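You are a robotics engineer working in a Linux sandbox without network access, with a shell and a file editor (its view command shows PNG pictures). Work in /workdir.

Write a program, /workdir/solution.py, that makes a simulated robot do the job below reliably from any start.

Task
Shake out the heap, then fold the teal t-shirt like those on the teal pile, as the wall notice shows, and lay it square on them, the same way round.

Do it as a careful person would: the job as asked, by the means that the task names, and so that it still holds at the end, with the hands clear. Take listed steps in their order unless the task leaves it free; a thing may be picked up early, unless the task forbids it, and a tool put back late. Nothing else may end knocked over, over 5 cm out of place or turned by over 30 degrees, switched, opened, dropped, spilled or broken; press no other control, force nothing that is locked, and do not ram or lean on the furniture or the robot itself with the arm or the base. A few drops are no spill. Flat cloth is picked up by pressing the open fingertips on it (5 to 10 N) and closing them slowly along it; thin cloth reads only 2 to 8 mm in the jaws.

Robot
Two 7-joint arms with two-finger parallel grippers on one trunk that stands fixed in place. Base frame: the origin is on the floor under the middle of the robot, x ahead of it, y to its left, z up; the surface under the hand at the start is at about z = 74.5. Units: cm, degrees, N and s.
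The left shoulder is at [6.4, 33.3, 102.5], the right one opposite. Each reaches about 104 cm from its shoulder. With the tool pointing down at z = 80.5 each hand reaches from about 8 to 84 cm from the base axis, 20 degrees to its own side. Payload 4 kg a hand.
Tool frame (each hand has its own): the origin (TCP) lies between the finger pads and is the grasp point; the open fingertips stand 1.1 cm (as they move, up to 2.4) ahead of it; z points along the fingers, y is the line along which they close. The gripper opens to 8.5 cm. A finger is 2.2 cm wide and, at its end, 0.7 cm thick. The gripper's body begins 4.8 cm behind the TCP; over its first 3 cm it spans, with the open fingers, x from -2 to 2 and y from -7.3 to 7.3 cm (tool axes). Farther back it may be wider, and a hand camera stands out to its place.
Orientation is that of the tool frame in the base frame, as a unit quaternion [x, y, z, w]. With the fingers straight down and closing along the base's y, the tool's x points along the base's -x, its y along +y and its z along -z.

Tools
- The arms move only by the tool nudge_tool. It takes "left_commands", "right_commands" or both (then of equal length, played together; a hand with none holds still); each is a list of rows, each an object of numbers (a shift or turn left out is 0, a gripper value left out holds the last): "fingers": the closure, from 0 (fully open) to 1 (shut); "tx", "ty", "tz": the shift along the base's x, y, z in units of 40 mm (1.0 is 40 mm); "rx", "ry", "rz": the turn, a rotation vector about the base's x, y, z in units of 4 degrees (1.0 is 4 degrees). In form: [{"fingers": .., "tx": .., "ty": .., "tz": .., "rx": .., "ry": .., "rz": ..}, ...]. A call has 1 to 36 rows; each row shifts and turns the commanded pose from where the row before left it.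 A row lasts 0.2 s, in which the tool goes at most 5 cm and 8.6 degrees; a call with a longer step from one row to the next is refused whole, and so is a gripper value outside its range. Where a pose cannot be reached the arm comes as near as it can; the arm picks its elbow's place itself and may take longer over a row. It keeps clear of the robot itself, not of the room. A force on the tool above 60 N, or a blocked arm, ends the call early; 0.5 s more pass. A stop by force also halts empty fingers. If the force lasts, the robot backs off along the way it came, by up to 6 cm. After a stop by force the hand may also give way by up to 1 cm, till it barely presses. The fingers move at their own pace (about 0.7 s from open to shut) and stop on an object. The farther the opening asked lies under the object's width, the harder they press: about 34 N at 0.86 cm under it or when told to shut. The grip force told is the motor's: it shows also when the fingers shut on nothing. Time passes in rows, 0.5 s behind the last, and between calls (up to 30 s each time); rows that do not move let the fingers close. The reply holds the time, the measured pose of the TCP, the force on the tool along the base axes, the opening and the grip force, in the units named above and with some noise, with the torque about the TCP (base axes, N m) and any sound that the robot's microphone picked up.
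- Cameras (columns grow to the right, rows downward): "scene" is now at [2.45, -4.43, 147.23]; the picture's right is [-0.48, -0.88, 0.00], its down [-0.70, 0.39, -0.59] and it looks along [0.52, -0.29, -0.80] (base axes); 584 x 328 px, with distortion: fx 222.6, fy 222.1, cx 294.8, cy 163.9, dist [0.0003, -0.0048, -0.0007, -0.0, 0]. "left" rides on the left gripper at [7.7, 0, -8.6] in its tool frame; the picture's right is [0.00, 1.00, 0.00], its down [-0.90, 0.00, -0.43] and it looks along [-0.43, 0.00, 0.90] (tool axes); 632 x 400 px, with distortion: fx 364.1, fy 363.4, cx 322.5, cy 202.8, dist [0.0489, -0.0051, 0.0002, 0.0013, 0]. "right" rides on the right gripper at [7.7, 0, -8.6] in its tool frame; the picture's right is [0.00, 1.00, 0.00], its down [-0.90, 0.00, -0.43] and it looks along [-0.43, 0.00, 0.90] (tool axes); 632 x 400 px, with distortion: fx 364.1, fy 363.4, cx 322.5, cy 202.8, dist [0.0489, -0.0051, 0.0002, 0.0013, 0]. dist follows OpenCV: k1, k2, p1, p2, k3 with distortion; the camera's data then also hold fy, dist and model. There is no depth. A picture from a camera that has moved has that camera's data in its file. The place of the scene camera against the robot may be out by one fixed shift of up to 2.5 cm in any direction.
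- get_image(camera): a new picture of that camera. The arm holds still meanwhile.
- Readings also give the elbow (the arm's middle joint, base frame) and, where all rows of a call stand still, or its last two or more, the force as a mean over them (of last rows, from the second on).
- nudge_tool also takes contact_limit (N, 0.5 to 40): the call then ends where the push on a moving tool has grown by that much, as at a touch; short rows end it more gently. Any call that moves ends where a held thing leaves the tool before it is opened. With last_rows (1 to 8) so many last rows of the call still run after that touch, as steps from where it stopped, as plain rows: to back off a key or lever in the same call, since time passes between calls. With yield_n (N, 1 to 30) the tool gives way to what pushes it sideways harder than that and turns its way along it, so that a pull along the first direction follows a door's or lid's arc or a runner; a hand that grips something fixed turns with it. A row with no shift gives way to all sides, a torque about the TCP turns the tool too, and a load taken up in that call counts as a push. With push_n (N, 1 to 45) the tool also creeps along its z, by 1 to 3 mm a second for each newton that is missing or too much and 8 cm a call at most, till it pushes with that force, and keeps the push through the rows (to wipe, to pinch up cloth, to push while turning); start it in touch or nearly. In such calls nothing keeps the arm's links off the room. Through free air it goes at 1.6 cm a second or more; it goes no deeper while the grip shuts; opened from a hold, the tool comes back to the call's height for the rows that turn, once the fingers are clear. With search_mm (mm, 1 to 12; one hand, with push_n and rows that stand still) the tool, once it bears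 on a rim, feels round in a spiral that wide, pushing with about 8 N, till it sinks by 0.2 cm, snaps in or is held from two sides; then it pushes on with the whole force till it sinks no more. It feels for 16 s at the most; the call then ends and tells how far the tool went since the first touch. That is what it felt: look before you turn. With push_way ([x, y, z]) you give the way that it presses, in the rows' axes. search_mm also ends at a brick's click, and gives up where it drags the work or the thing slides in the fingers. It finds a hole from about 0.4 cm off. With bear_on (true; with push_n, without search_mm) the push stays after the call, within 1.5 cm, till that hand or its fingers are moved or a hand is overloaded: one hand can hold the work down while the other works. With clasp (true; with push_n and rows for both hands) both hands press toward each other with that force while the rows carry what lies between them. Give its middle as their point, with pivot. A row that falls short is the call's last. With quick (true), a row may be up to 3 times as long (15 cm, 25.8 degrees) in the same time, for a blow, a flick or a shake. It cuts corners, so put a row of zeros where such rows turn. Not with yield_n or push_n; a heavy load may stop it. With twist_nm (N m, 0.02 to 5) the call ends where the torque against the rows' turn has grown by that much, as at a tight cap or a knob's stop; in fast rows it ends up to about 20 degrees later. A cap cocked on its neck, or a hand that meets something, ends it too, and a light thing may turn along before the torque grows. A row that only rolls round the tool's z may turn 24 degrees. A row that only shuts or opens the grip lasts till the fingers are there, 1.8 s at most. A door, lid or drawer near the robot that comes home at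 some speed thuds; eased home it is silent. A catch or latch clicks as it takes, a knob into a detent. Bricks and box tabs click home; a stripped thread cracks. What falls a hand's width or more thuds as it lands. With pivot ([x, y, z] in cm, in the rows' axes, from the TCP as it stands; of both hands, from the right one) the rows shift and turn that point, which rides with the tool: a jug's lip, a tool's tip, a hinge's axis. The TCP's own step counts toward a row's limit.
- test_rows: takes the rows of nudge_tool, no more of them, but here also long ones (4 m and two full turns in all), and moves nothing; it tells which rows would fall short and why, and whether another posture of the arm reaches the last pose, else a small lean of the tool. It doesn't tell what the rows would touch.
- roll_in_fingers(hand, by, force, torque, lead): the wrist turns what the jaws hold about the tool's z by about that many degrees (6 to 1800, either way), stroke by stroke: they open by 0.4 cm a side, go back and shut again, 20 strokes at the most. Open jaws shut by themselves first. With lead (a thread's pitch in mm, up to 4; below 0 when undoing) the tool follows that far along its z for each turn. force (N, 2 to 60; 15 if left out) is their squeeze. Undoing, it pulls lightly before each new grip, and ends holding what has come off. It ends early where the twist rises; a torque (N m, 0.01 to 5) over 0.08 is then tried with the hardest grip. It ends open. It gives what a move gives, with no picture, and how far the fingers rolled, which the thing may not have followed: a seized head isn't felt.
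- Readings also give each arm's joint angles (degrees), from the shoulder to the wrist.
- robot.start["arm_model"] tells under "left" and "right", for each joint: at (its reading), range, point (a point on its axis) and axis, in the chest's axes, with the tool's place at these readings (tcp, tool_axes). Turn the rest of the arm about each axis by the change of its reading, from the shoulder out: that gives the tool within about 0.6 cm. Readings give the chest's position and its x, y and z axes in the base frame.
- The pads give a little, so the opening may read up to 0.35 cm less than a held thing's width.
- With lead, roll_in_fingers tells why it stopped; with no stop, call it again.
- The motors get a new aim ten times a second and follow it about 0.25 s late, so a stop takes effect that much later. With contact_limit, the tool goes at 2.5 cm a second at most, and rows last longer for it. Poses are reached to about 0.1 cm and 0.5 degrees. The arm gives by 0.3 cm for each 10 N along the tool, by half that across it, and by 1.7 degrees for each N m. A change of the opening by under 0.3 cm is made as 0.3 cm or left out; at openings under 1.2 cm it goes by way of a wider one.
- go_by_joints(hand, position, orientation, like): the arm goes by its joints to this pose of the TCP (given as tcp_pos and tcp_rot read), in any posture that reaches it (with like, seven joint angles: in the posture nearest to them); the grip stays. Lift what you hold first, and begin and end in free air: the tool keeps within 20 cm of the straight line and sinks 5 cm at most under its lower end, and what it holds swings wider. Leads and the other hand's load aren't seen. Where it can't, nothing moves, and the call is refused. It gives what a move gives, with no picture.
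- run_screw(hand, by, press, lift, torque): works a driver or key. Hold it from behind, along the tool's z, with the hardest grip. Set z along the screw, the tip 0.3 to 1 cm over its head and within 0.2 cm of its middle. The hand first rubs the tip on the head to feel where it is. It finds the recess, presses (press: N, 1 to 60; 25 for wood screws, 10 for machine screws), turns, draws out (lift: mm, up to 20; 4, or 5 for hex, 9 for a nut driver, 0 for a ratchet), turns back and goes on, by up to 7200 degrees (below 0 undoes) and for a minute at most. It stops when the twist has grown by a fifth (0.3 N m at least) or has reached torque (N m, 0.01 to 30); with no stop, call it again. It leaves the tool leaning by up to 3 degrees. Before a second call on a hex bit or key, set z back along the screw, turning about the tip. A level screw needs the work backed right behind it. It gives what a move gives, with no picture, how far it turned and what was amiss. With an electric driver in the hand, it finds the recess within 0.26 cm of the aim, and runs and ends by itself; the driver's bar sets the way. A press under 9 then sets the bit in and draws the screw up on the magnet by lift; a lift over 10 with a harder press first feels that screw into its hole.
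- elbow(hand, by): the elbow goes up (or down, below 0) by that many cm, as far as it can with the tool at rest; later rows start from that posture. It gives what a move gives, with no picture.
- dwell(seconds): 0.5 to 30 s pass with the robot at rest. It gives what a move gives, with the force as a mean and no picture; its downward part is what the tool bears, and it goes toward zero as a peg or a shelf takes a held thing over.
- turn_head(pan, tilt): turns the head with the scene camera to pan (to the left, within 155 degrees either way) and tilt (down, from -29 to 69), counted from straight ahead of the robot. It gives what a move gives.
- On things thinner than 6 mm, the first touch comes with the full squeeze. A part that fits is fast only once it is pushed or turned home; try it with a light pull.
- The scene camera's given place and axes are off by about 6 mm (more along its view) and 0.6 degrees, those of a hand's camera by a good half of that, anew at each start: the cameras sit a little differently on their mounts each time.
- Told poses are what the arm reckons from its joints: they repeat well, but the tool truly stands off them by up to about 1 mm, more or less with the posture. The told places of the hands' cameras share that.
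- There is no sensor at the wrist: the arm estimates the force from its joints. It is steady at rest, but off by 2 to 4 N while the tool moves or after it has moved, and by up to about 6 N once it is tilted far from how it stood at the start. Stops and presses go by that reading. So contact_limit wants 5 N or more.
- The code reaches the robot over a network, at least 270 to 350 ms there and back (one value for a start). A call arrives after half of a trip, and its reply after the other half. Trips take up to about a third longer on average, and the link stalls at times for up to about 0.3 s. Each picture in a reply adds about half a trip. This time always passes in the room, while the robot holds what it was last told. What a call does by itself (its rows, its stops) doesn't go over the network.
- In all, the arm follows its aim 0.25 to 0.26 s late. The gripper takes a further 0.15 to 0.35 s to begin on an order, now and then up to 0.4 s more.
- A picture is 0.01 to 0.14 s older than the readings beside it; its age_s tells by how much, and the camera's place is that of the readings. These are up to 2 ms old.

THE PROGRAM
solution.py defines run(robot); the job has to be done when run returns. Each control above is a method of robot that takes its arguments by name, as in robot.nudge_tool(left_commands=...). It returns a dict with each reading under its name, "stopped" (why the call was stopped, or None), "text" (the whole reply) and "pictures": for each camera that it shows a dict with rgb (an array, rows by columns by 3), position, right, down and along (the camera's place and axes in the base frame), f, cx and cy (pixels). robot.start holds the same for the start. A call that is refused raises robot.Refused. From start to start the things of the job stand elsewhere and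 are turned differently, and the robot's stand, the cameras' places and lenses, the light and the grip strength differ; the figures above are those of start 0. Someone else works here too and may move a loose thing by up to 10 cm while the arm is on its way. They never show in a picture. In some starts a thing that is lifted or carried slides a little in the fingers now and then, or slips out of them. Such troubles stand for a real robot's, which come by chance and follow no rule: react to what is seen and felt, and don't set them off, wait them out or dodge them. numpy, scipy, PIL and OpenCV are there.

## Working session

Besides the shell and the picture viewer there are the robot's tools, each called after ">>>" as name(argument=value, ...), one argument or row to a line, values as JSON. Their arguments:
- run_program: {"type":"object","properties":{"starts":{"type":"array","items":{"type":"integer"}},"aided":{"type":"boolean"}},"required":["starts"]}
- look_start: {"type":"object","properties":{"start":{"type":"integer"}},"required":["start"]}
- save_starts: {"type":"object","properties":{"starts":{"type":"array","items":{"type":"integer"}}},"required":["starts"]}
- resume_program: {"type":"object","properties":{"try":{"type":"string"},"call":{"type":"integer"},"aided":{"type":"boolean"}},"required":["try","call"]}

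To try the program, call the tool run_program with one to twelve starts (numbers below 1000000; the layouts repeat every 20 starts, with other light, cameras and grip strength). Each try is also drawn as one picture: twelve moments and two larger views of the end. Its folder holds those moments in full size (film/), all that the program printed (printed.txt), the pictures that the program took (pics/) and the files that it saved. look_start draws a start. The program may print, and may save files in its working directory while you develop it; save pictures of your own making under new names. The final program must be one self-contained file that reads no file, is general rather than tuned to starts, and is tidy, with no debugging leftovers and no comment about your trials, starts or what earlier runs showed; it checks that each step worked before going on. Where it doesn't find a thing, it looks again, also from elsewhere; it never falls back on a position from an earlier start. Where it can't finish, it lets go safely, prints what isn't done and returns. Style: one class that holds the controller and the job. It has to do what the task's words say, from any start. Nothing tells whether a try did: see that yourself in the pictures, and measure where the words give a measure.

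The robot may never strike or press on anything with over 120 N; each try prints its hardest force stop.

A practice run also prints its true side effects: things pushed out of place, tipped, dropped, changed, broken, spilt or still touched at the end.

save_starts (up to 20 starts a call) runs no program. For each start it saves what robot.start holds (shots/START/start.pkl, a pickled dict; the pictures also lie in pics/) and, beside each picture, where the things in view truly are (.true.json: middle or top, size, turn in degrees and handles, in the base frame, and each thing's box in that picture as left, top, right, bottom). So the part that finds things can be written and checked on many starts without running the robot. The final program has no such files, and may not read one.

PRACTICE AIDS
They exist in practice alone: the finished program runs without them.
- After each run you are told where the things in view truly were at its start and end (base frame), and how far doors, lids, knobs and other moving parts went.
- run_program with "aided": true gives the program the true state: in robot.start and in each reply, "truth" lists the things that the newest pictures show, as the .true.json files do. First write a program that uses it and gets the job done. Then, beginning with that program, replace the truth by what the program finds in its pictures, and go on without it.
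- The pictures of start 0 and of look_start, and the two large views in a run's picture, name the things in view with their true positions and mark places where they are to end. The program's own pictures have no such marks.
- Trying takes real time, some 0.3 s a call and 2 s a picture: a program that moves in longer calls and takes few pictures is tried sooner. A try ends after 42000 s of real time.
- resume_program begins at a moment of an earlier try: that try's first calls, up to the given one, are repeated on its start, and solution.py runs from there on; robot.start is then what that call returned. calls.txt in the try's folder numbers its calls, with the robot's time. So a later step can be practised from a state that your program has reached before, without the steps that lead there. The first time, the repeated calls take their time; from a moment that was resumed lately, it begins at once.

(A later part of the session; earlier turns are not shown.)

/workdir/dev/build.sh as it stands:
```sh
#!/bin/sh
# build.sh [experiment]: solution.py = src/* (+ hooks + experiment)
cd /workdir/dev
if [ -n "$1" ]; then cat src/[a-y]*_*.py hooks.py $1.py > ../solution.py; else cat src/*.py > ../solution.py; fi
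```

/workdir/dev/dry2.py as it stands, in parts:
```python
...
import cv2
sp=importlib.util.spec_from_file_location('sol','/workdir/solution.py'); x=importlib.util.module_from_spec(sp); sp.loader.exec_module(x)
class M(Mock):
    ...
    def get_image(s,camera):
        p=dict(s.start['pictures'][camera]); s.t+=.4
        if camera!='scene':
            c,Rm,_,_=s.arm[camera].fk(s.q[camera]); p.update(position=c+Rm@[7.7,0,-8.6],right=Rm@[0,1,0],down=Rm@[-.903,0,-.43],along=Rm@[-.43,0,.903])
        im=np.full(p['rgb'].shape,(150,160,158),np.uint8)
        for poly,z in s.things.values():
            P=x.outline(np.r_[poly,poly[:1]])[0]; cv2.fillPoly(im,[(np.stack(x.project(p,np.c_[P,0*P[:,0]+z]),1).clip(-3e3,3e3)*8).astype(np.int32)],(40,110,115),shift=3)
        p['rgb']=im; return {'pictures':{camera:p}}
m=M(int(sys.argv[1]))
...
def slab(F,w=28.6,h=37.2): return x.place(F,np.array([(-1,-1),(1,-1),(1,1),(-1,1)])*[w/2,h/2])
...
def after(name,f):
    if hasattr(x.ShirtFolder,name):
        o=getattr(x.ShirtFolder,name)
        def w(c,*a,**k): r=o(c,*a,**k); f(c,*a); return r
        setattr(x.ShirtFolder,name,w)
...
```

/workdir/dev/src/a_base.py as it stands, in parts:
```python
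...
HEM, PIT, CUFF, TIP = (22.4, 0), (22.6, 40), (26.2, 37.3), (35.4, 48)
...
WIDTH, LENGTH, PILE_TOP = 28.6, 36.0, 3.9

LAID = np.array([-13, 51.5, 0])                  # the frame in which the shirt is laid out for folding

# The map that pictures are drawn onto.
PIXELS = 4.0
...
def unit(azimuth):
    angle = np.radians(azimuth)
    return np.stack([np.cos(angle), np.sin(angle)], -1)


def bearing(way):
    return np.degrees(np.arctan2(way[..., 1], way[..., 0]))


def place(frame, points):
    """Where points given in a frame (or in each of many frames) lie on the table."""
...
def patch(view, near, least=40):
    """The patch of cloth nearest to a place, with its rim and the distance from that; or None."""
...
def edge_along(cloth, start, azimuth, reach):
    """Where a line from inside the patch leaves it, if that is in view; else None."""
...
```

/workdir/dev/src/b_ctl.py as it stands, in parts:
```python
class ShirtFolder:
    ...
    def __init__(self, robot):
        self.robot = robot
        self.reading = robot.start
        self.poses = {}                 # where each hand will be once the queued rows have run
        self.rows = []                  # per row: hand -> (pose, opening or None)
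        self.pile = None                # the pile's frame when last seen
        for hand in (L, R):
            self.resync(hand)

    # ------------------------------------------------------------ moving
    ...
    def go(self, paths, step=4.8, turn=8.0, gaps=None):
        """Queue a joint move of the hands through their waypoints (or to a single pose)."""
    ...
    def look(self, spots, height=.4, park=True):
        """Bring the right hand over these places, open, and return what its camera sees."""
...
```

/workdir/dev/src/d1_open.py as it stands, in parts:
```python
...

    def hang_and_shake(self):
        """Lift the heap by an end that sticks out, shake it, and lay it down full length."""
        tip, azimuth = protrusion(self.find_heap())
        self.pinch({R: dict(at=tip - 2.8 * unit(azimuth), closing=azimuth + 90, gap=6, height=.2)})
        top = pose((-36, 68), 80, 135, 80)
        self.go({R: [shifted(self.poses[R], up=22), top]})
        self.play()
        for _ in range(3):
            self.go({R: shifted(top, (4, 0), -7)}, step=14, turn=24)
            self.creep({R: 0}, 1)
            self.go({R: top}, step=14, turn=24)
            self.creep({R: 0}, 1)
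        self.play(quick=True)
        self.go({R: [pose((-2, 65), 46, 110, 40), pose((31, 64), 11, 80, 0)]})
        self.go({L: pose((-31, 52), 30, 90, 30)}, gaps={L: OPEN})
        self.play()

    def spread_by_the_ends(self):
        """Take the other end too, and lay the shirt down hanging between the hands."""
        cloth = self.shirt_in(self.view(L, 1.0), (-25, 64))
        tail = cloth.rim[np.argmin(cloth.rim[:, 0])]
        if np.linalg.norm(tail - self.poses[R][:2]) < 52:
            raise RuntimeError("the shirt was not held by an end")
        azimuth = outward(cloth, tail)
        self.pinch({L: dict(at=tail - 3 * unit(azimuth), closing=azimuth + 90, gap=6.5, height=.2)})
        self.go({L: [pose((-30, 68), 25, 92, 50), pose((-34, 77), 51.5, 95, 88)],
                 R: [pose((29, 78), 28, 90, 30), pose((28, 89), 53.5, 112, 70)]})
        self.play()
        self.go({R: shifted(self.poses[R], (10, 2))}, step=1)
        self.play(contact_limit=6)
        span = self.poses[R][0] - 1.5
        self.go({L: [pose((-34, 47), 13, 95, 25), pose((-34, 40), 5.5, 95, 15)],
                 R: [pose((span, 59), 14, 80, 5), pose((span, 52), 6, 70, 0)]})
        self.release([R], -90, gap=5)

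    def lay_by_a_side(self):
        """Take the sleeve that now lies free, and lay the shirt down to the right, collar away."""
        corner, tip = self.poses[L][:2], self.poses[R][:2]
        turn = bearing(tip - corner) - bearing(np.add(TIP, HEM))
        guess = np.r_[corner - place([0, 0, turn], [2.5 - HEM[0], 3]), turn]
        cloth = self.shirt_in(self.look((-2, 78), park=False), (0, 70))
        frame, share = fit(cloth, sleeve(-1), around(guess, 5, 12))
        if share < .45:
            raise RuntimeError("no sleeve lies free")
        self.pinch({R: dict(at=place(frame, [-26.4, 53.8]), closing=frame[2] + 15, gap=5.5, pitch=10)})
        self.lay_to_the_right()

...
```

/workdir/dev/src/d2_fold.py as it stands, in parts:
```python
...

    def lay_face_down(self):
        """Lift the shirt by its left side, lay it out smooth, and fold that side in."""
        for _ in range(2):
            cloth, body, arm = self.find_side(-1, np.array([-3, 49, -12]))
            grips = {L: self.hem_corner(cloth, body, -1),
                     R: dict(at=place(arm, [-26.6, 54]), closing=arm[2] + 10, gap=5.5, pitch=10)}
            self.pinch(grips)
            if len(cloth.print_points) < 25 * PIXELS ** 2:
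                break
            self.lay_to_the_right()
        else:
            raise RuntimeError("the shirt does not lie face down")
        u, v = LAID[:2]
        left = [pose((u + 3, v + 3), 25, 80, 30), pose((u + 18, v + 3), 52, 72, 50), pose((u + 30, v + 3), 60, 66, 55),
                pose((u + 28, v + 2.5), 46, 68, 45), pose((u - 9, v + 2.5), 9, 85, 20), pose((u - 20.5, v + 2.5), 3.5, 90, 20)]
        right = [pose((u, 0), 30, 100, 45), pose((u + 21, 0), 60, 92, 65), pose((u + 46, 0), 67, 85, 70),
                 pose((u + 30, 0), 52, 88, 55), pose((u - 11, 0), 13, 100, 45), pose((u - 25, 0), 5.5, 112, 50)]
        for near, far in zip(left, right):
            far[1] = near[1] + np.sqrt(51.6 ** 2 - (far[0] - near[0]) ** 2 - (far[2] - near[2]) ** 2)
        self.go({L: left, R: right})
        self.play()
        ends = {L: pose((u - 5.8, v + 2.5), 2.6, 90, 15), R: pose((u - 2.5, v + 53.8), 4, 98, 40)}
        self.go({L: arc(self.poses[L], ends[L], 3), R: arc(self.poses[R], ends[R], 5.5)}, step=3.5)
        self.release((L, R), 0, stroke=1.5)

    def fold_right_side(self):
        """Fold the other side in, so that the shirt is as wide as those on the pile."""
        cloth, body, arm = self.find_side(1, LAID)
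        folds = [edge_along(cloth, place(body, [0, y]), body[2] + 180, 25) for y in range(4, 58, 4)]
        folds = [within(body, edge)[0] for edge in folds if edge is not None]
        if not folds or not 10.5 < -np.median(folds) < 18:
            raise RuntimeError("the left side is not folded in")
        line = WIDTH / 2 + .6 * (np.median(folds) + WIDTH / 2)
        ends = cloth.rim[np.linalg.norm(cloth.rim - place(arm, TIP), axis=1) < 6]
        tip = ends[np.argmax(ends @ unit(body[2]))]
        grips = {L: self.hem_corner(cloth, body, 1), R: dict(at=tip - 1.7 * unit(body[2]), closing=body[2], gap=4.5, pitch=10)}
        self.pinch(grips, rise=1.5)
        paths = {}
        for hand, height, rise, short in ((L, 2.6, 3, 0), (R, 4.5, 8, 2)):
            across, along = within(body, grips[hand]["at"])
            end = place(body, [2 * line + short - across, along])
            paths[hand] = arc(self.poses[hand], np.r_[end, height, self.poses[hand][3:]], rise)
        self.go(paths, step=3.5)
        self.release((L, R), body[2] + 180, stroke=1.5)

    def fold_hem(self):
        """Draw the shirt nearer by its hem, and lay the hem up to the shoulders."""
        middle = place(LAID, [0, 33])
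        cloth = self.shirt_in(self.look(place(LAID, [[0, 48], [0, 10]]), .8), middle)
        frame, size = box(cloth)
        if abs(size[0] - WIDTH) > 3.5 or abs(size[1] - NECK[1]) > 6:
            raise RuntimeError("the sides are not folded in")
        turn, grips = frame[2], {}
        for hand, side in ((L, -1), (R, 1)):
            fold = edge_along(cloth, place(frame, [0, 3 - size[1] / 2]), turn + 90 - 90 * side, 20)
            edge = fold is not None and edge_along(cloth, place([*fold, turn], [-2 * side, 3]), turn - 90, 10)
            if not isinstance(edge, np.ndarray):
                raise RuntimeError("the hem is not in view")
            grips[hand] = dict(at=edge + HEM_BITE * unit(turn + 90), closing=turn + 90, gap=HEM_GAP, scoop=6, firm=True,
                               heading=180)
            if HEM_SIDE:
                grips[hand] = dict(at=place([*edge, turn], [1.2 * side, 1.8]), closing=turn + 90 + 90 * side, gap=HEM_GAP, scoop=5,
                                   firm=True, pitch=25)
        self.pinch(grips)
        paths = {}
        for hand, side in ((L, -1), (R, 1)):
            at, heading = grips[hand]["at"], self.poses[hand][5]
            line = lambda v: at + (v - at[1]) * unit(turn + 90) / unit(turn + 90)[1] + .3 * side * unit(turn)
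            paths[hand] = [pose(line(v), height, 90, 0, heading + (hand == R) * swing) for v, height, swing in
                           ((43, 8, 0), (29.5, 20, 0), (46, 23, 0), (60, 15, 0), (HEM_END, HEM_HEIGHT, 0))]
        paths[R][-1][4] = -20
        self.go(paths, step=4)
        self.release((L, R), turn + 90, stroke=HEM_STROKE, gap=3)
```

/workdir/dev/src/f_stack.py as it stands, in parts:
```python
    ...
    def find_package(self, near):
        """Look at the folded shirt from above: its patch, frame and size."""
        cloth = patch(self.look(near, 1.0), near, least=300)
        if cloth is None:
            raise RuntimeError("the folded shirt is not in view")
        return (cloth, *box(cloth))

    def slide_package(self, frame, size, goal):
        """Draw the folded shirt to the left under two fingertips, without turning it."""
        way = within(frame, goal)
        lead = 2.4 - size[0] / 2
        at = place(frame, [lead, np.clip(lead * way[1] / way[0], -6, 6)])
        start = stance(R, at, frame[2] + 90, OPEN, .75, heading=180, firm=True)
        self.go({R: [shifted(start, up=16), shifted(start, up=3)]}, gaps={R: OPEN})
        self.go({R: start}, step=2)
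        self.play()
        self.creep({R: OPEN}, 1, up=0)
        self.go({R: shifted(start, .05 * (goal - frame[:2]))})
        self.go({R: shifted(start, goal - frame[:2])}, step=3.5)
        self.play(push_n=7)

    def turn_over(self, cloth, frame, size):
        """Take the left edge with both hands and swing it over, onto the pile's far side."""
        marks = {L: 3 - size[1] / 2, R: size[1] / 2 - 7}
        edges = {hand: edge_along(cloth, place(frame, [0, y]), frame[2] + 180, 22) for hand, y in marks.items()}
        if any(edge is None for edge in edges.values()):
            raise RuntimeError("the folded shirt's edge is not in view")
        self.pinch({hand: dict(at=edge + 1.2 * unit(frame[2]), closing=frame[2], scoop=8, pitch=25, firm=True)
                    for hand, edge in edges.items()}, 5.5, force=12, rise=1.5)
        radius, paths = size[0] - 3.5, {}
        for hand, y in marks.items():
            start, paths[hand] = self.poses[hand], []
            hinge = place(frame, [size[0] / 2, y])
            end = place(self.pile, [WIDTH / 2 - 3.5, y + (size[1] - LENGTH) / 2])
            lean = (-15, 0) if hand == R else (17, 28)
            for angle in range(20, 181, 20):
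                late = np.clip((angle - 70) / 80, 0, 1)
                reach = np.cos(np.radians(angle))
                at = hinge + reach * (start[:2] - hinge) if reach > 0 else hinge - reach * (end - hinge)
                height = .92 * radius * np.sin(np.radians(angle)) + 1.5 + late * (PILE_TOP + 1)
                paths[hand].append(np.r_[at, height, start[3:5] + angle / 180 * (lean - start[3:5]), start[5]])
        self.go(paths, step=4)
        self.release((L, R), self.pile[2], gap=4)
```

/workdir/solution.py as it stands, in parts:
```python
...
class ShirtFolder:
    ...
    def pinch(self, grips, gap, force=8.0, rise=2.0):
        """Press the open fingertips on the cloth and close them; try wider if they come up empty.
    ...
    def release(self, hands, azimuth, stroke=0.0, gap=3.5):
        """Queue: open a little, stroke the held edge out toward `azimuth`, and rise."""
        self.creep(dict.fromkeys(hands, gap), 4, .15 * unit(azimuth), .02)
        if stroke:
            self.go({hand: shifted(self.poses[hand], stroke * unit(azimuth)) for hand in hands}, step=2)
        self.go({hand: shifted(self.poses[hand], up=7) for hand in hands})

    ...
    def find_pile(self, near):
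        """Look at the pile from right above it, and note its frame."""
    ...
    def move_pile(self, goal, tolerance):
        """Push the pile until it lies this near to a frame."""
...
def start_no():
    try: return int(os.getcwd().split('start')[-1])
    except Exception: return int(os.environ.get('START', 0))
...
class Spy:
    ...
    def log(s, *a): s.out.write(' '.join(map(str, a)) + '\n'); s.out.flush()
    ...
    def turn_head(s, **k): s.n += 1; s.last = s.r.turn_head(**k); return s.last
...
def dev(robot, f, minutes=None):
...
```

View /workdir/dev/o.png

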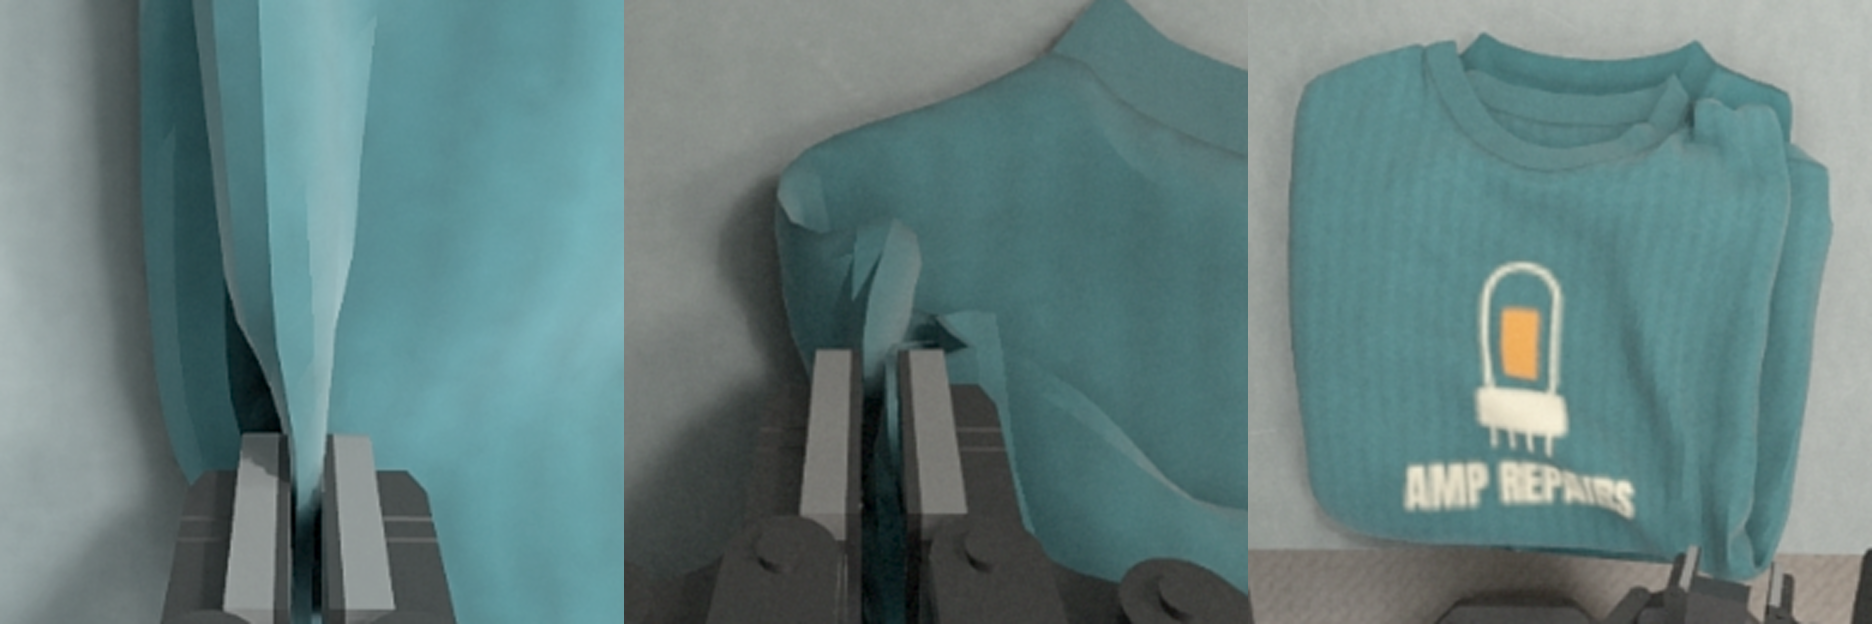

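View /workdir/runs/024_start0/film.png

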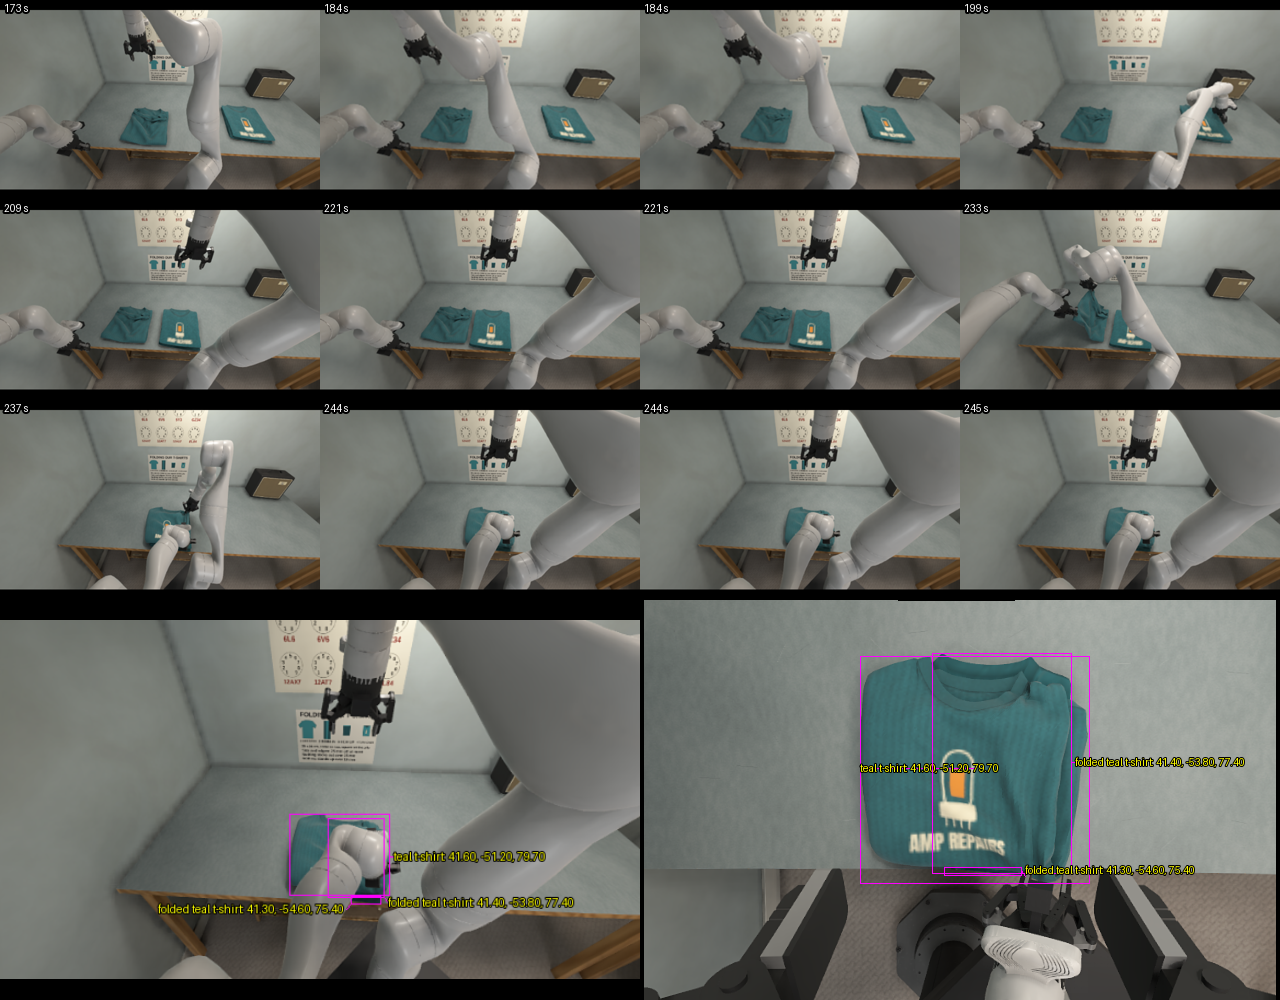

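```bash
cd /workdir/dev; python3 - <<'E'
import re
s=open('src/f_stack.py').read()
i=s.index('    def turn_over')
s=s[:i]+'''    def fetch_pile(self):
        """Bring the folded shirt and the pile side by side, where both hands reach them."""
        _, frame, size = self.find_package(PACKAGE_SPOT + (6, 0))
        if abs(size[0] - WIDTH) > 4.5 or abs(size[1] - LENGTH) > 4.5:
            raise RuntimeError("the folded shirt is not the size of those on the pile")
        if np.linalg.norm(frame[:2] - PACKAGE_SPOT) > 3:
            self.slide_package(frame, size, PACKAGE_SPOT)
            _, frame, size = self.find_package(PACKAGE_SPOT)
        self.find_pile(self.pile[:2])
        if self.home is None:
            self.home = self.pile
        for room, tolerance in ((8, 5), (2, 1)):
            self.move_pile(np.r_[place(frame, [(size[0] + WIDTH) / 2 + room, (LENGTH - size[1]) / 2]), frame[2]], tolerance)
        self.package = frame, size

    def turn_over(self):
        """Take the left edge with both hands and roll the shirt over, onto the pile."""
        frame, size = self.package
        cloth = patch(self.look(frame[:2], 1.0), frame[:2], least=300)
        marks = {L: 3.5 - size[1] / 2, R: size[1] / 2 - 8}
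        edges = {hand: cloth and edge_along(cloth, place(frame, [0, y]), frame[2] + 180, 22) for hand, y in marks.items()}
        if any(edge is None for edge in edges.values()):
            raise RuntimeError("the folded shirt's edge is not in view")
        self.pinch({hand: dict(at=edge + FLIP_BITE * unit(frame[2]), closing=frame[2], gap=FLIP_GAP, scoop=8, pitch=25, firm=True)
                    for hand, edge in edges.items()}, force=12, rise=1.5)
        paths = {}
        for hand, lean in ((L, (17, 28)), (R, (-35, 0))):
            start = self.poses[hand]
            end = np.r_[place(self.pile, [WIDTH / 2 - FLIP_INSET, marks[hand] + (size[1] - LENGTH) / 2]), 0, lean, start[5]]
            paths[hand] = [np.r_[p[:2], height, p[3:]] for share, height in ((.1, 9), (.27, 17), (.6, 19), (.8, 19), (1, FLIP_HEIGHT))
                           for p in [start + share * (end - start)]]
        self.go(paths, step=4)
        self.release((L, R), self.pile[2], stroke=FLIP_STROKE, gap=FLIP_OPEN)

    def return_pile(self):
        """Slide the pile back to where it stood."""
        self.find_pile(self.pile[:2])
        self.move_pile(self.home, 1.5)
        self.home = None
'''
open('src/f_stack.py','w').write(s)
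s=open('src/a_base.py').read()
s=s.replace('''LAID = np.array([-13, 51.5, 0])                  # the frame in which the shirt is laid out for folding
''','''LAID = np.array([-13, 51.5, 0])                  # the frame in which the shirt is laid out for folding
PACKAGE_SPOT = np.array([-24, 68.5])             # where the folded shirt is turned over from
''')
open('src/a_base.py','w').write(s)
s=open('src/b_ctl.py').read()
s=s.replace('''        self.pile = None                # the pile's frame when last seen
''','''        self.pile = None                # the pile's frame when last seen
        self.home = None                # the pile's own frame, while it stands elsewhere
        self.package = None             # the folded shirt's frame and size
''')
open('src/b_ctl.py','w').write(s)
E
cat > x25.py <<'E'
V=[dict(HEM_BITE=.6,HEM_GAP=4,HEM_SIDE=0,HEM_END=70.5,HEM_HEIGHT=7.5,HEM_STROKE=2.5,FLIP_BITE=.6,FLIP_GAP=5,FLIP_INSET=3.5,FLIP_HEIGHT=11,FLIP_STROKE=3,FLIP_OPEN=3),
   dict(HEM_BITE=.6,HEM_GAP=4,HEM_SIDE=0,HEM_END=72,HEM_HEIGHT=2.4,HEM_STROKE=4.5,FLIP_BITE=.6,FLIP_GAP=5,FLIP_INSET=1.5,FLIP_HEIGHT=6.5,FLIP_STROKE=4.5,FLIP_OPEN=1.8),
   dict(HEM_BITE=.6,HEM_GAP=4.5,HEM_SIDE=1,HEM_END=72,HEM_HEIGHT=5,HEM_STROKE=0,FLIP_BITE=1.2,FLIP_GAP=5.5,FLIP_INSET=2.5,FLIP_HEIGHT=8,FLIP_STROKE=5,FLIP_OPEN=1.8),
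   dict(HEM_BITE=1.2,HEM_GAP=4.5,HEM_SIDE=0,HEM_END=69.5,HEM_HEIGHT=9,HEM_STROKE=3,FLIP_BITE=0,FLIP_GAP=5,FLIP_INSET=2,FLIP_HEIGHT=9,FLIP_STROKE=3,FLIP_OPEN=2.5)]
globals().update(V[{0:0,1:1,3:2,2:3}.get(start_no(),0)])
def job(c):
    c.robot.turn_head(pan=-38,tilt=42)
    c.find_pile(np.array([60,77.]))
    for s in 'hang_and_shake spread_by_the_ends lay_by_a_side lay_face_down fold_right_side fold_hem fetch_pile turn_over'.split():
        c.log('==',s); getattr(c,s)()
        if s in ('hang_and_shake',): c.robot.get_image(camera='scene')
    c.find_package(c.pile[:2]); c.robot.get_image(camera='scene')
def run(robot): dev(robot,job,minutes=130)
E
cat > script.py <<'E'
src=open('/workdir/solution.py').read()
def put(P,z=.5): m.things['shirt']=(np.array(P,float),z)
A=int(sys.argv[1]) in (0,3,5,6,8,9,11,12,15,18,19)
blob=np.array([(-11,73)])+13*x.unit(np.arange(0,360,30)); tip=np.array((.3,63) if A else (-24,85.)); d=x.unit(x.bearing(tip-(-11,73))+90)
hull=cv2.convexHull(blob.astype(np.float32))[:,0]
if len(sys.argv)<=2:
    put(hull,1); m.things['lobe']=(np.array([(-11,73)+4*d,tip+(tip-(-11,73))*.2+3*d,tip+(tip-(-11,73))*.2-3*d,(-11,73)-4*d]),1)
else: put(slab((-9.3,69,-6),30.5,35.2),1.)
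def f(c): m.things.pop('lobe',None); put([(-36,62),(-20,56),(20,60),(28,64),(20,68),(-20,74)],1)
after('hang_and_shake',f)
def f(c):
    corner,tip=c.poses[x.L][:2],c.poses[x.R][:2]; turn=x.bearing(tip-corner)-x.bearing(np.add(x.TIP,x.HEM))
    F=np.r_[corner-x.place([0,0,turn],[2.5-x.HEM[0],3]),turn]; print('diag',F); put(x.place(F,SHIRT))
after('spread_by_the_ends',f)
after('lay_to_the_right',lambda c:put(x.place([-4,49,-11],SHIRT)))
after('lay_face_down',lambda c:put(x.place(x.LAID,np.c_[np.maximum(SHIRT[:,0],-14.3),SHIRT[:,1]])))
after('fold_right_side',lambda c:put(x.place(x.LAID,np.c_[np.clip(SHIRT[:,0],-14.3,14.8),SHIRT[:,1]])))
after('fold_hem',lambda c:put(slab((-13,66.5,-3),30,35),1.))
after('slide_package',lambda c,f,s,g:put(slab((*g,f[2]),*s),1.))
after('turn_over',lambda c,*a:m.things.pop('shirt'))
E
./build.sh x25; time python3 dry2.py 0 2>&1 | cut -c1-250
```

```text
begin 16:54:56
#1 pic right
   box job [-10.3  72.3   3. ] [24.05, 26.82]
#2[7.7|0] slide_package(34) R[-19.9  70.7  -0.5] F[0 0 0] g8.50 q-15,57,-24,75,25,53,34
#3[9.8|0] slide_package(6) R[-33.6  68.4  -0.6] F[0 0 0] g8.50 q-1,67,-23,49,23,67,30
#4[13.9|1] look<find_package(16) L[-34.  38.  16.] F[0 0 0] g8.50 q59,34,36,90,-31,50,37 R[-24.  64.  51.] F[0 0 0] g8.50 q15,29,-3,31,24,105,-54
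#5[16.3] elbow {'hand': 'left', 'by': 20} q[40. 31.  6. 89. -9. 46. 20.] None
#6 pic right
   box find_package [-17.6  69.    1. ] [36.74, 29.62]
#7[21.2|1] look<find_pile(18) R[62. 71. 51.] F[0 0 0] g8.50 q-82,31,42,29,-38,102,54
#8[23.6] elbow {'hand': 'right', 'by': 20} q[-90.  30.  14.  28. -18.  99.  49.] None
#9 pic right
   fit find_pile [65.7 75.5 -3.9] 0.99
#10[28.7|1] push_pile(19) R[82.5 76.2 -0.4] F[0 0 0] g8.50 q-86,78,32,26,-19,65,-44
#11[33.2|1] push_pile(18) R[41.9 75.  -0.8] F[0 0 0] g8.50 q-58,50,22,90,-24,45,-44
#12[37.1|1] look<find_pile(15) R[23.  66.9 51. ] F[0 0 0] g8.50 q-42,-3,10,71,-2,90,7
#13 pic right
   fit find_pile [23.  72.2  1.1] 0.99
#14 pic scene
#15[43.4|1] push_pile(23) R[35.9 71.3 -0.8] F[0 0 0] g8.50 q-53,45,21,102,-24,37,-47
#16[47.3|2] look<find_pile(15) R[17.  66.8 51. ] F[0 0 0] g8.50 q-33,-3,10,71,0,90,-3
#17 pic right
   fit find_pile [17. 72.  1.] 0.94
#18 pic scene
#19[52.8|2] pinch<turn_over(19) L[-34.5  57.8   0.1] F[ 0  0 12] g5.50 q35,63,0,61,-20,34,21 R[-35.2  77.4   0.1] F[ 0  0 12] g5.50 q12,70,-5,44,34,63,-70
#20[54.9|2] pinch<turn_over(6) L[-34.3  57.9   2.2] F[0 0 0] g0.40 q35,61,1,60,-19,36,20 R[-35.1  77.5   2.2] F[0 0 0] g0.40 q12,68,-5,43,33,65,-69
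#21 pic left
#22 pic right
#23[58.4|2] turn_over(9) L[-16.7  57.7  28. ] F[0 0 0] g0.40 q52,47,7,41,-15,65,-3 R[-17.2  77.3  28. ] F[0 0 0] g0.40 q-11,34,-15,63,21,73,-48
#24 pic scene
#25[62.9|2] turn_over(16) L[28.1 57.2  6.4] F[0 0 0] g0.40 q86,76,14,30,-11,30,-38 R[27.7 76.8  6.4] F[0 0 0] g0.40 q-73,43,-14,88,-6,54,23
   ! clear (8.5, 1.8, 0.1, 15) j6 [30. 74.] dq 6
#26 pic scene
#27[67.2|2] look<find_package(15) L[28.7 57.2 13.5] F[0 0 0] g4.00 q86,71,14,30,-10,34,-39 R[17. 66. 51.] F[0 0 0] g8.50 q-66,-4,-20,71,-4,90,0
   ! clear (7.6, 1.9, 0.2, 5) j6 [31. 90.] dq 6
#28[69.6] elbow {'hand': 'left', 'by': 20} q[ 84.  71.   5.  30.   1.  33. -43.] None
#29 pic right
   box find_package [12.  72.8  1. ] [39.68, 38.86]
#30 pic scenebash: ./build.sh: Permission denied

real	0m3.204s
user	0m3.193s
sys	0m0.134s
```

```bash
cd /workdir/dev; chmod +x build.sh; ./build.sh x25; time python3 dry2.py 0 2>&1 | cut -c1-250
```

```text
begin 16:55:07
#2[7.6|0] look<find_pile(26) L[-34.  38.  16.] F[0 0 0] g8.50 q57,34,33,90,-30,50,36 R[60. 71. 51.] F[0 0 0] g8.50 q-88,30,13,27,-17,102,47
#3 pic right
   fit find_pile [65.7 75.5 -4. ] 0.99
== hang_and_shake
#4[11.9|1] look<find_heap(15) R[-10.  69.  51.] F[0 0 0] g8.50 q-13,18,-20,47,22,99,-44
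#5 pic right
#6[14.7] elbow {'hand': 'left', 'by': 20} q[40. 31.  6. 89. -9. 46. 20.] None
#7[15.8|1] look<find_heap(1) R[-10.2  66.3  51. ] F[0 0 0] g8.50 q-11,15,-21,51,22,99,-47
#8 pic right
#9[19.9|1] pinch<hang_and_shake(14) R[ 1.4 63.6 -0.6] F[0 0 3] g6.00 q-33,41,-19,115,27,29,24
#10[21.0|1] bear<pinch(1) R[ 1.4 63.6 -0.9] F[ 0  0 10] g6.00 q-32,41,-19,115,27,29,24
#11[23.1|1] pinch<hang_and_shake(6) R[ 1.6 63.7  1.5] F[0 0 0] g0.40 q-34,38,-21,114,25,32,26
#12[27.8|1] hang_and_shake(19) R[-36.  68.  80.] F[0 0 0] g0.40 q-5,16,-38,43,46,50,-28
#13[31.1|1] hang_and_shake(12) R[-36.   68.   80.1] F[0 0 0] g0.40 q-8,18,-47,43,52,51,-30
   ! clear (41.0, 1.9, 2.4, 0) j6 [31. 51.] dq 26
#14[37.0|1] hang_and_shake(25) L[-31.  52.  30.] F[0 0 0] g8.50 q46,34,8,64,-9,53,9 R[31. 64. 11.] F[0 0 0] g0.40 q-62,23,2,113,-1,44,9
#15 pic scene
== spread_by_the_ends
#16 pic left
#17[40.9|2] pinch<spread_by_the_ends(11) L[-31.8  63.2  -0.1] F[0 0 4] g6.50 q28,80,-15,25,-17,60,69
#18[43.0|2] pinch<spread_by_the_ends(6) L[-31.6  63.4   2.3] F[0 0 0] g0.40 q28,78,-15,26,-17,61,69
#19[46.5|2] spread_by_the_ends(13) L[-34.   77.   51.5] F[0 0 0] g0.40 q46,49,13,39,-22,11,12 R[28.  89.  53.5] F[0 0 0] g0.40 q-88,11,-12,88,-69,52,85
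#20[49.6|2] spread_by_the_ends(11) R[38.  91.  53.5] F[0 0 0] g0.40 q-93,21,-9,74,-66,61,84
diag [-18.4  27.3 -30.5]
== lay_by_a_side
#21[56.9|2] look<lay_by_a_side(32) L[-34.   40.    5.5] F[0 0 0] g0.40 q46,42,12,92,-16,32,15 R[-2. 72. 51.] F[0 0 0] g8.50 q-30,14,-27,53,19,96,-35
#22 pic right
   fit lay_by_a_side [-18.4  27.4 -30.4] 1.0
#23[61.0|3] pinch<lay_by_a_side(14) R[-13.8  87.8  -0.5] F[0 0 8] g5.50 q-19,63,-16,57,26,57,-61
#24[63.1|3] pinch<lay_by_a_side(6) R[-13.7  87.9   1.9] F[0 0 0] g0.40 q-20,62,-16,56,26,59,-60
== lay_face_down
#25[70.2|3] look<find_side(31) L[ 4.7 49.2 12.2] F[0 0 0] g0.40 q77,48,9,72,-4,30,-6 R[19.4 96.3 13.4] F[0 0 0] g0.40 q-58,42,-22,82,29,33,-25
#26[77.1|3] look<find_side(30) L[-34.  38.  16.] F[0 0 0] g4.50 q40,31,5,89,-8,45,19 R[-15.  54.  51.] F[0 0 0] g8.50 q-11,14,-51,56,34,106,-70
   ! clear (13.2, 2.2, 0.2, 8) j6 [ 28. 106.] dq 10
#27 pic right
#28[80.2|3] look<find_side(9) R[-8.7 93.3 51. ] F[0 0 0] g8.50 q-25,39,-42,24,48,88,-33
#29 pic right
#30[83.0] elbow {'hand': 'right', 'by': 20} q[-18.  36.  -6.  24.  18.  84. -27.] None
   fit find_side [ -4.2  48.9 -11.1] 1.0
   fit find_side [ -4.2  49.1 -11. ] 1.0
#31[86.7|4] pinch<lay_face_down(14) L[-24.6  56.1  -0.4] F[0 0 8] g4.50 q48,70,5,38,-8,62,13 R[-20.  108.1  -0. ] F[0 0 9] g5.50 q-11,81,3,24,25,46,-48
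#32[88.8|4] pinch<lay_face_down(6) L[-24.4  56.2   2. ] F[0 0 0] g0.40 q48,69,6,36,-8,65,12 R[-19.8 108.2   2.4] F[0 0 0] g0.40 q-12,79,2,24,25,48,-46
#33[93.7|4] lay_face_down(20) L[16.6 54.4 57.4] F[0 0 0] g0.40 q83,40,12,29,2,48,-10 R[ 30.1 103.4  64.3] F[0 0 0] g0.40 q-64,24,-16,47,5,42,3
   ! clear (12.4, 2.8, 0.8, 19) j6 [40. 62.] dq 10
#34[98.4|4] lay_face_down(19) L[-33.5  54.    3.5] F[0 0 0] g0.40 q42,56,5,65,-10,39,12 R[-38.  105.4   5.5] F[0 0 0] g0.40 q-4,80,1,25,30,29,-40
   ! clear (9.8, 2.8, 0.7, 3) j6 [29. 63.] dq 9
== fold_right_side
#35[105.7|5] look<find_side(32) L[-34.  38.  16.] F[0 0 0] g3.50 q40,31,5,89,-8,45,19 R[ 1. 54. 51.] F[0 0 0] g8.50 q-12,-9,-13,76,12,96,-42
#36 pic right
#37[108.8|5] look<find_side(9) R[ 3.  93.5 51. ] F[0 0 0] g8.50 q-28,33,1,26,5,88,-15
#38 pic right
   fit find_side [-12.9  51.4  -0. ] 1.0
   fit find_side [-13.   51.6  -0.2] 1.0
#39[112.9|5] pinch<fold_right_side(14) L[ 8.4 54.7 -0.2] F[0 0 8] g4.50 q79,75,16,30,-5,56,-30 R[20.6 99.9 -0.4] F[0 0 8] g4.50 q-47,65,-1,50,0,55,1
   ! clear (11.8, 1.9, 0.3, 10) j6 [43. 82.] dq 12
#40[115.0|5] pinch<fold_right_side(6) L[ 8.5 54.9  1.8] F[0 0 0] g0.40 q79,74,16,30,-5,57,-30 R[ 20.7 100.1   1.5] F[0 0 0] g0.40 q-47,64,-1,49,0,57,1
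   ! clear (11.9, 1.9, 0.3, 5) j6 [55. 57.] dq 2
== fold_hem
#41[122.1|6] look<fold_hem(31) L[-34.  38.  16.] F[0 0 0] g3.50 q39,31,3,89,-7,45,18 R[-13.   93.5  51. ] F[0 0 0] g8.50 q-9,36,9,26,9,79,-29
   ! clear (12.2, 1.9, 0.3, 0) j6 [38. 81.] dq 7
#42 pic right
#43[125.0|6] look<fold_hem(8) R[-13.   55.5  51. ] F[0 0 0] g8.50 q21,8,4,59,18,100,-57
#44 pic right
   box fold_hem [-12.7  84.8   0. ] [29.0, 66.59]
#45[129.5|6] pinch<fold_hem(16) L[-25.4  52.   -0.2] F[0 0 8] g4.00 q55,67,26,47,-26,64,-80 R[-0.1 52.  -0.2] F[0 0 6] g4.00 q0,32,4,135,6,11,43
#46[131.6|6] pinch<fold_hem(6) L[-25.2  52.1   2.2] F[0 0 0] g0.40 q55,66,26,45,-26,67,-81 R[ 0.1 52.1  2.2] F[0 0 0] g0.40 q-1,28,4,134,6,16,44
== fetch_pile
#47[137.1|6] look<find_package(23) L[-25.7  71.1   7.6] F[0 0 0] g3.00 q50,75,26,23,-29,51,-84 R[ 0.2 71.1  7.6] F[0 0 0] g3.00 q-19,49,13,74,-16,78,81
#48[142.6|7] look<find_package(23) L[-34.  38.  16.] F[0 0 0] g3.00 q37,31,0,89,-5,45,16 R[-18.   62.5  51. ] F[0 0 0] g8.50 q31,21,37,43,1,102,-43
#49 pic right
   box find_package [-12.9  66.5  -2.5] [30.25, 35.31]
#50[147.1|7] slide_package<fetch_pile(16) R[-25.6  68.8  -0.5] F[0 0 0] g8.50 q7,57,10,69,-10,55,47
#51[149.2|7] slide_package<fetch_pile(6) R[-36.6  70.8  -0.6] F[0 0 0] g8.50 q10,72,11,32,-11,76,39
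#52[153.1|7] look<find_package(15) R[-24.   62.5  51. ] F[0 0 0] g8.50 q31,28,35,33,0,104,-47
#53 pic right
   box find_package [-24.   68.5  -2.5] [30.32, 35.59]
#54[158.2|7] look<find_pile(19) R[65.7 69.5 51. ] F[0 0 0] g8.50 q61,-38,107,29,43,99,36
#55 pic right
   fit find_pile [65.7 75.5 -3.9] 0.99
#56[163.5|8] push_pile<move_pile(20) R[81.4 77.7 -0.4] F[0 0 0] g8.50 q81,-80,141,26,57,69,-62
#57[168.4|8] push_pile<move_pile(20) R[32.5 69.5 -0.8] F[0 0 0] g8.50 q88,-49,139,109,49,41,-115
#58[172.3|8] look<find_pile(15) R[13.4 61.1 51. ] F[0 0 0] g8.50 q42,-20,42,78,27,98,-36
#59 pic right
   fit find_pile [13.4 66.3 -2.5] 0.99
#60[178.4|8] push_pile<move_pile(24) R[26.2 64.8 -0.8] F[0 0 0] g8.50 q97,-42,147,121,46,31,-123
#61[182.3|8] look<find_pile(15) R[ 7.4 61.3 51. ] F[0 0 0] g8.50 q46,-14,44,75,24,96,-40
#62 pic right
   fit find_pile [ 7.4 66.6 -2.5] 0.99
== turn_over
#63[185.0|8] look<turn_over(7) R[-24.   62.5  51. ] F[0 0 0] g8.50 q35,30,51,34,-10,104,-43
#64 pic right
#65[189.3|9] pinch<turn_over(15) L[-39.3  55.7   0.1] F[ 0  0 12] g5.00 q26,62,-7,62,-14,35,27 R[-38.3  79.8   0.2] F[ 0  0 13] g5.00 q23,81,46,27,-16,70,-58
#66[191.4|9] pinch<turn_over(6) L[-39.1  55.9   2.2] F[0 0 0] g0.40 q27,61,-7,62,-14,37,27 R[-38.1  79.9   2.3] F[0 0 0] g0.40 q23,79,46,27,-15,71,-57
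#67[196.3|9] look<find_package(20) L[18.  51.6 11.1] F[0 0 0] g3.00 q81,60,9,49,-10,39,-28 R[19.1 75.7 11.1] F[0 0 0] g3.00 q-55,43,19,90,-46,74,49
   ! clear (11.5, 2.2, 0.2, 19) j6 [38. 74.] dq 14
#68[201.2|9] look<find_package(20) L[-34.  38.  16.] F[0 0 0] g3.00 q39,31,4,89,-7,45,18 R[ 7.4 60.6 51. ] F[0 0 0] g8.50 q-18,-8,0,75,8,92,-25
   ! clear (8.4, 2.2, 0.3, 4) j6 [39. 92.] dq 11
#69 pic right
   box find_package [ 7.4 67.4 -2.5] [29.76, 38.83]
#70 pic scene
real	0m9.811s
user	0m9.810s
sys	0m0.280s
```

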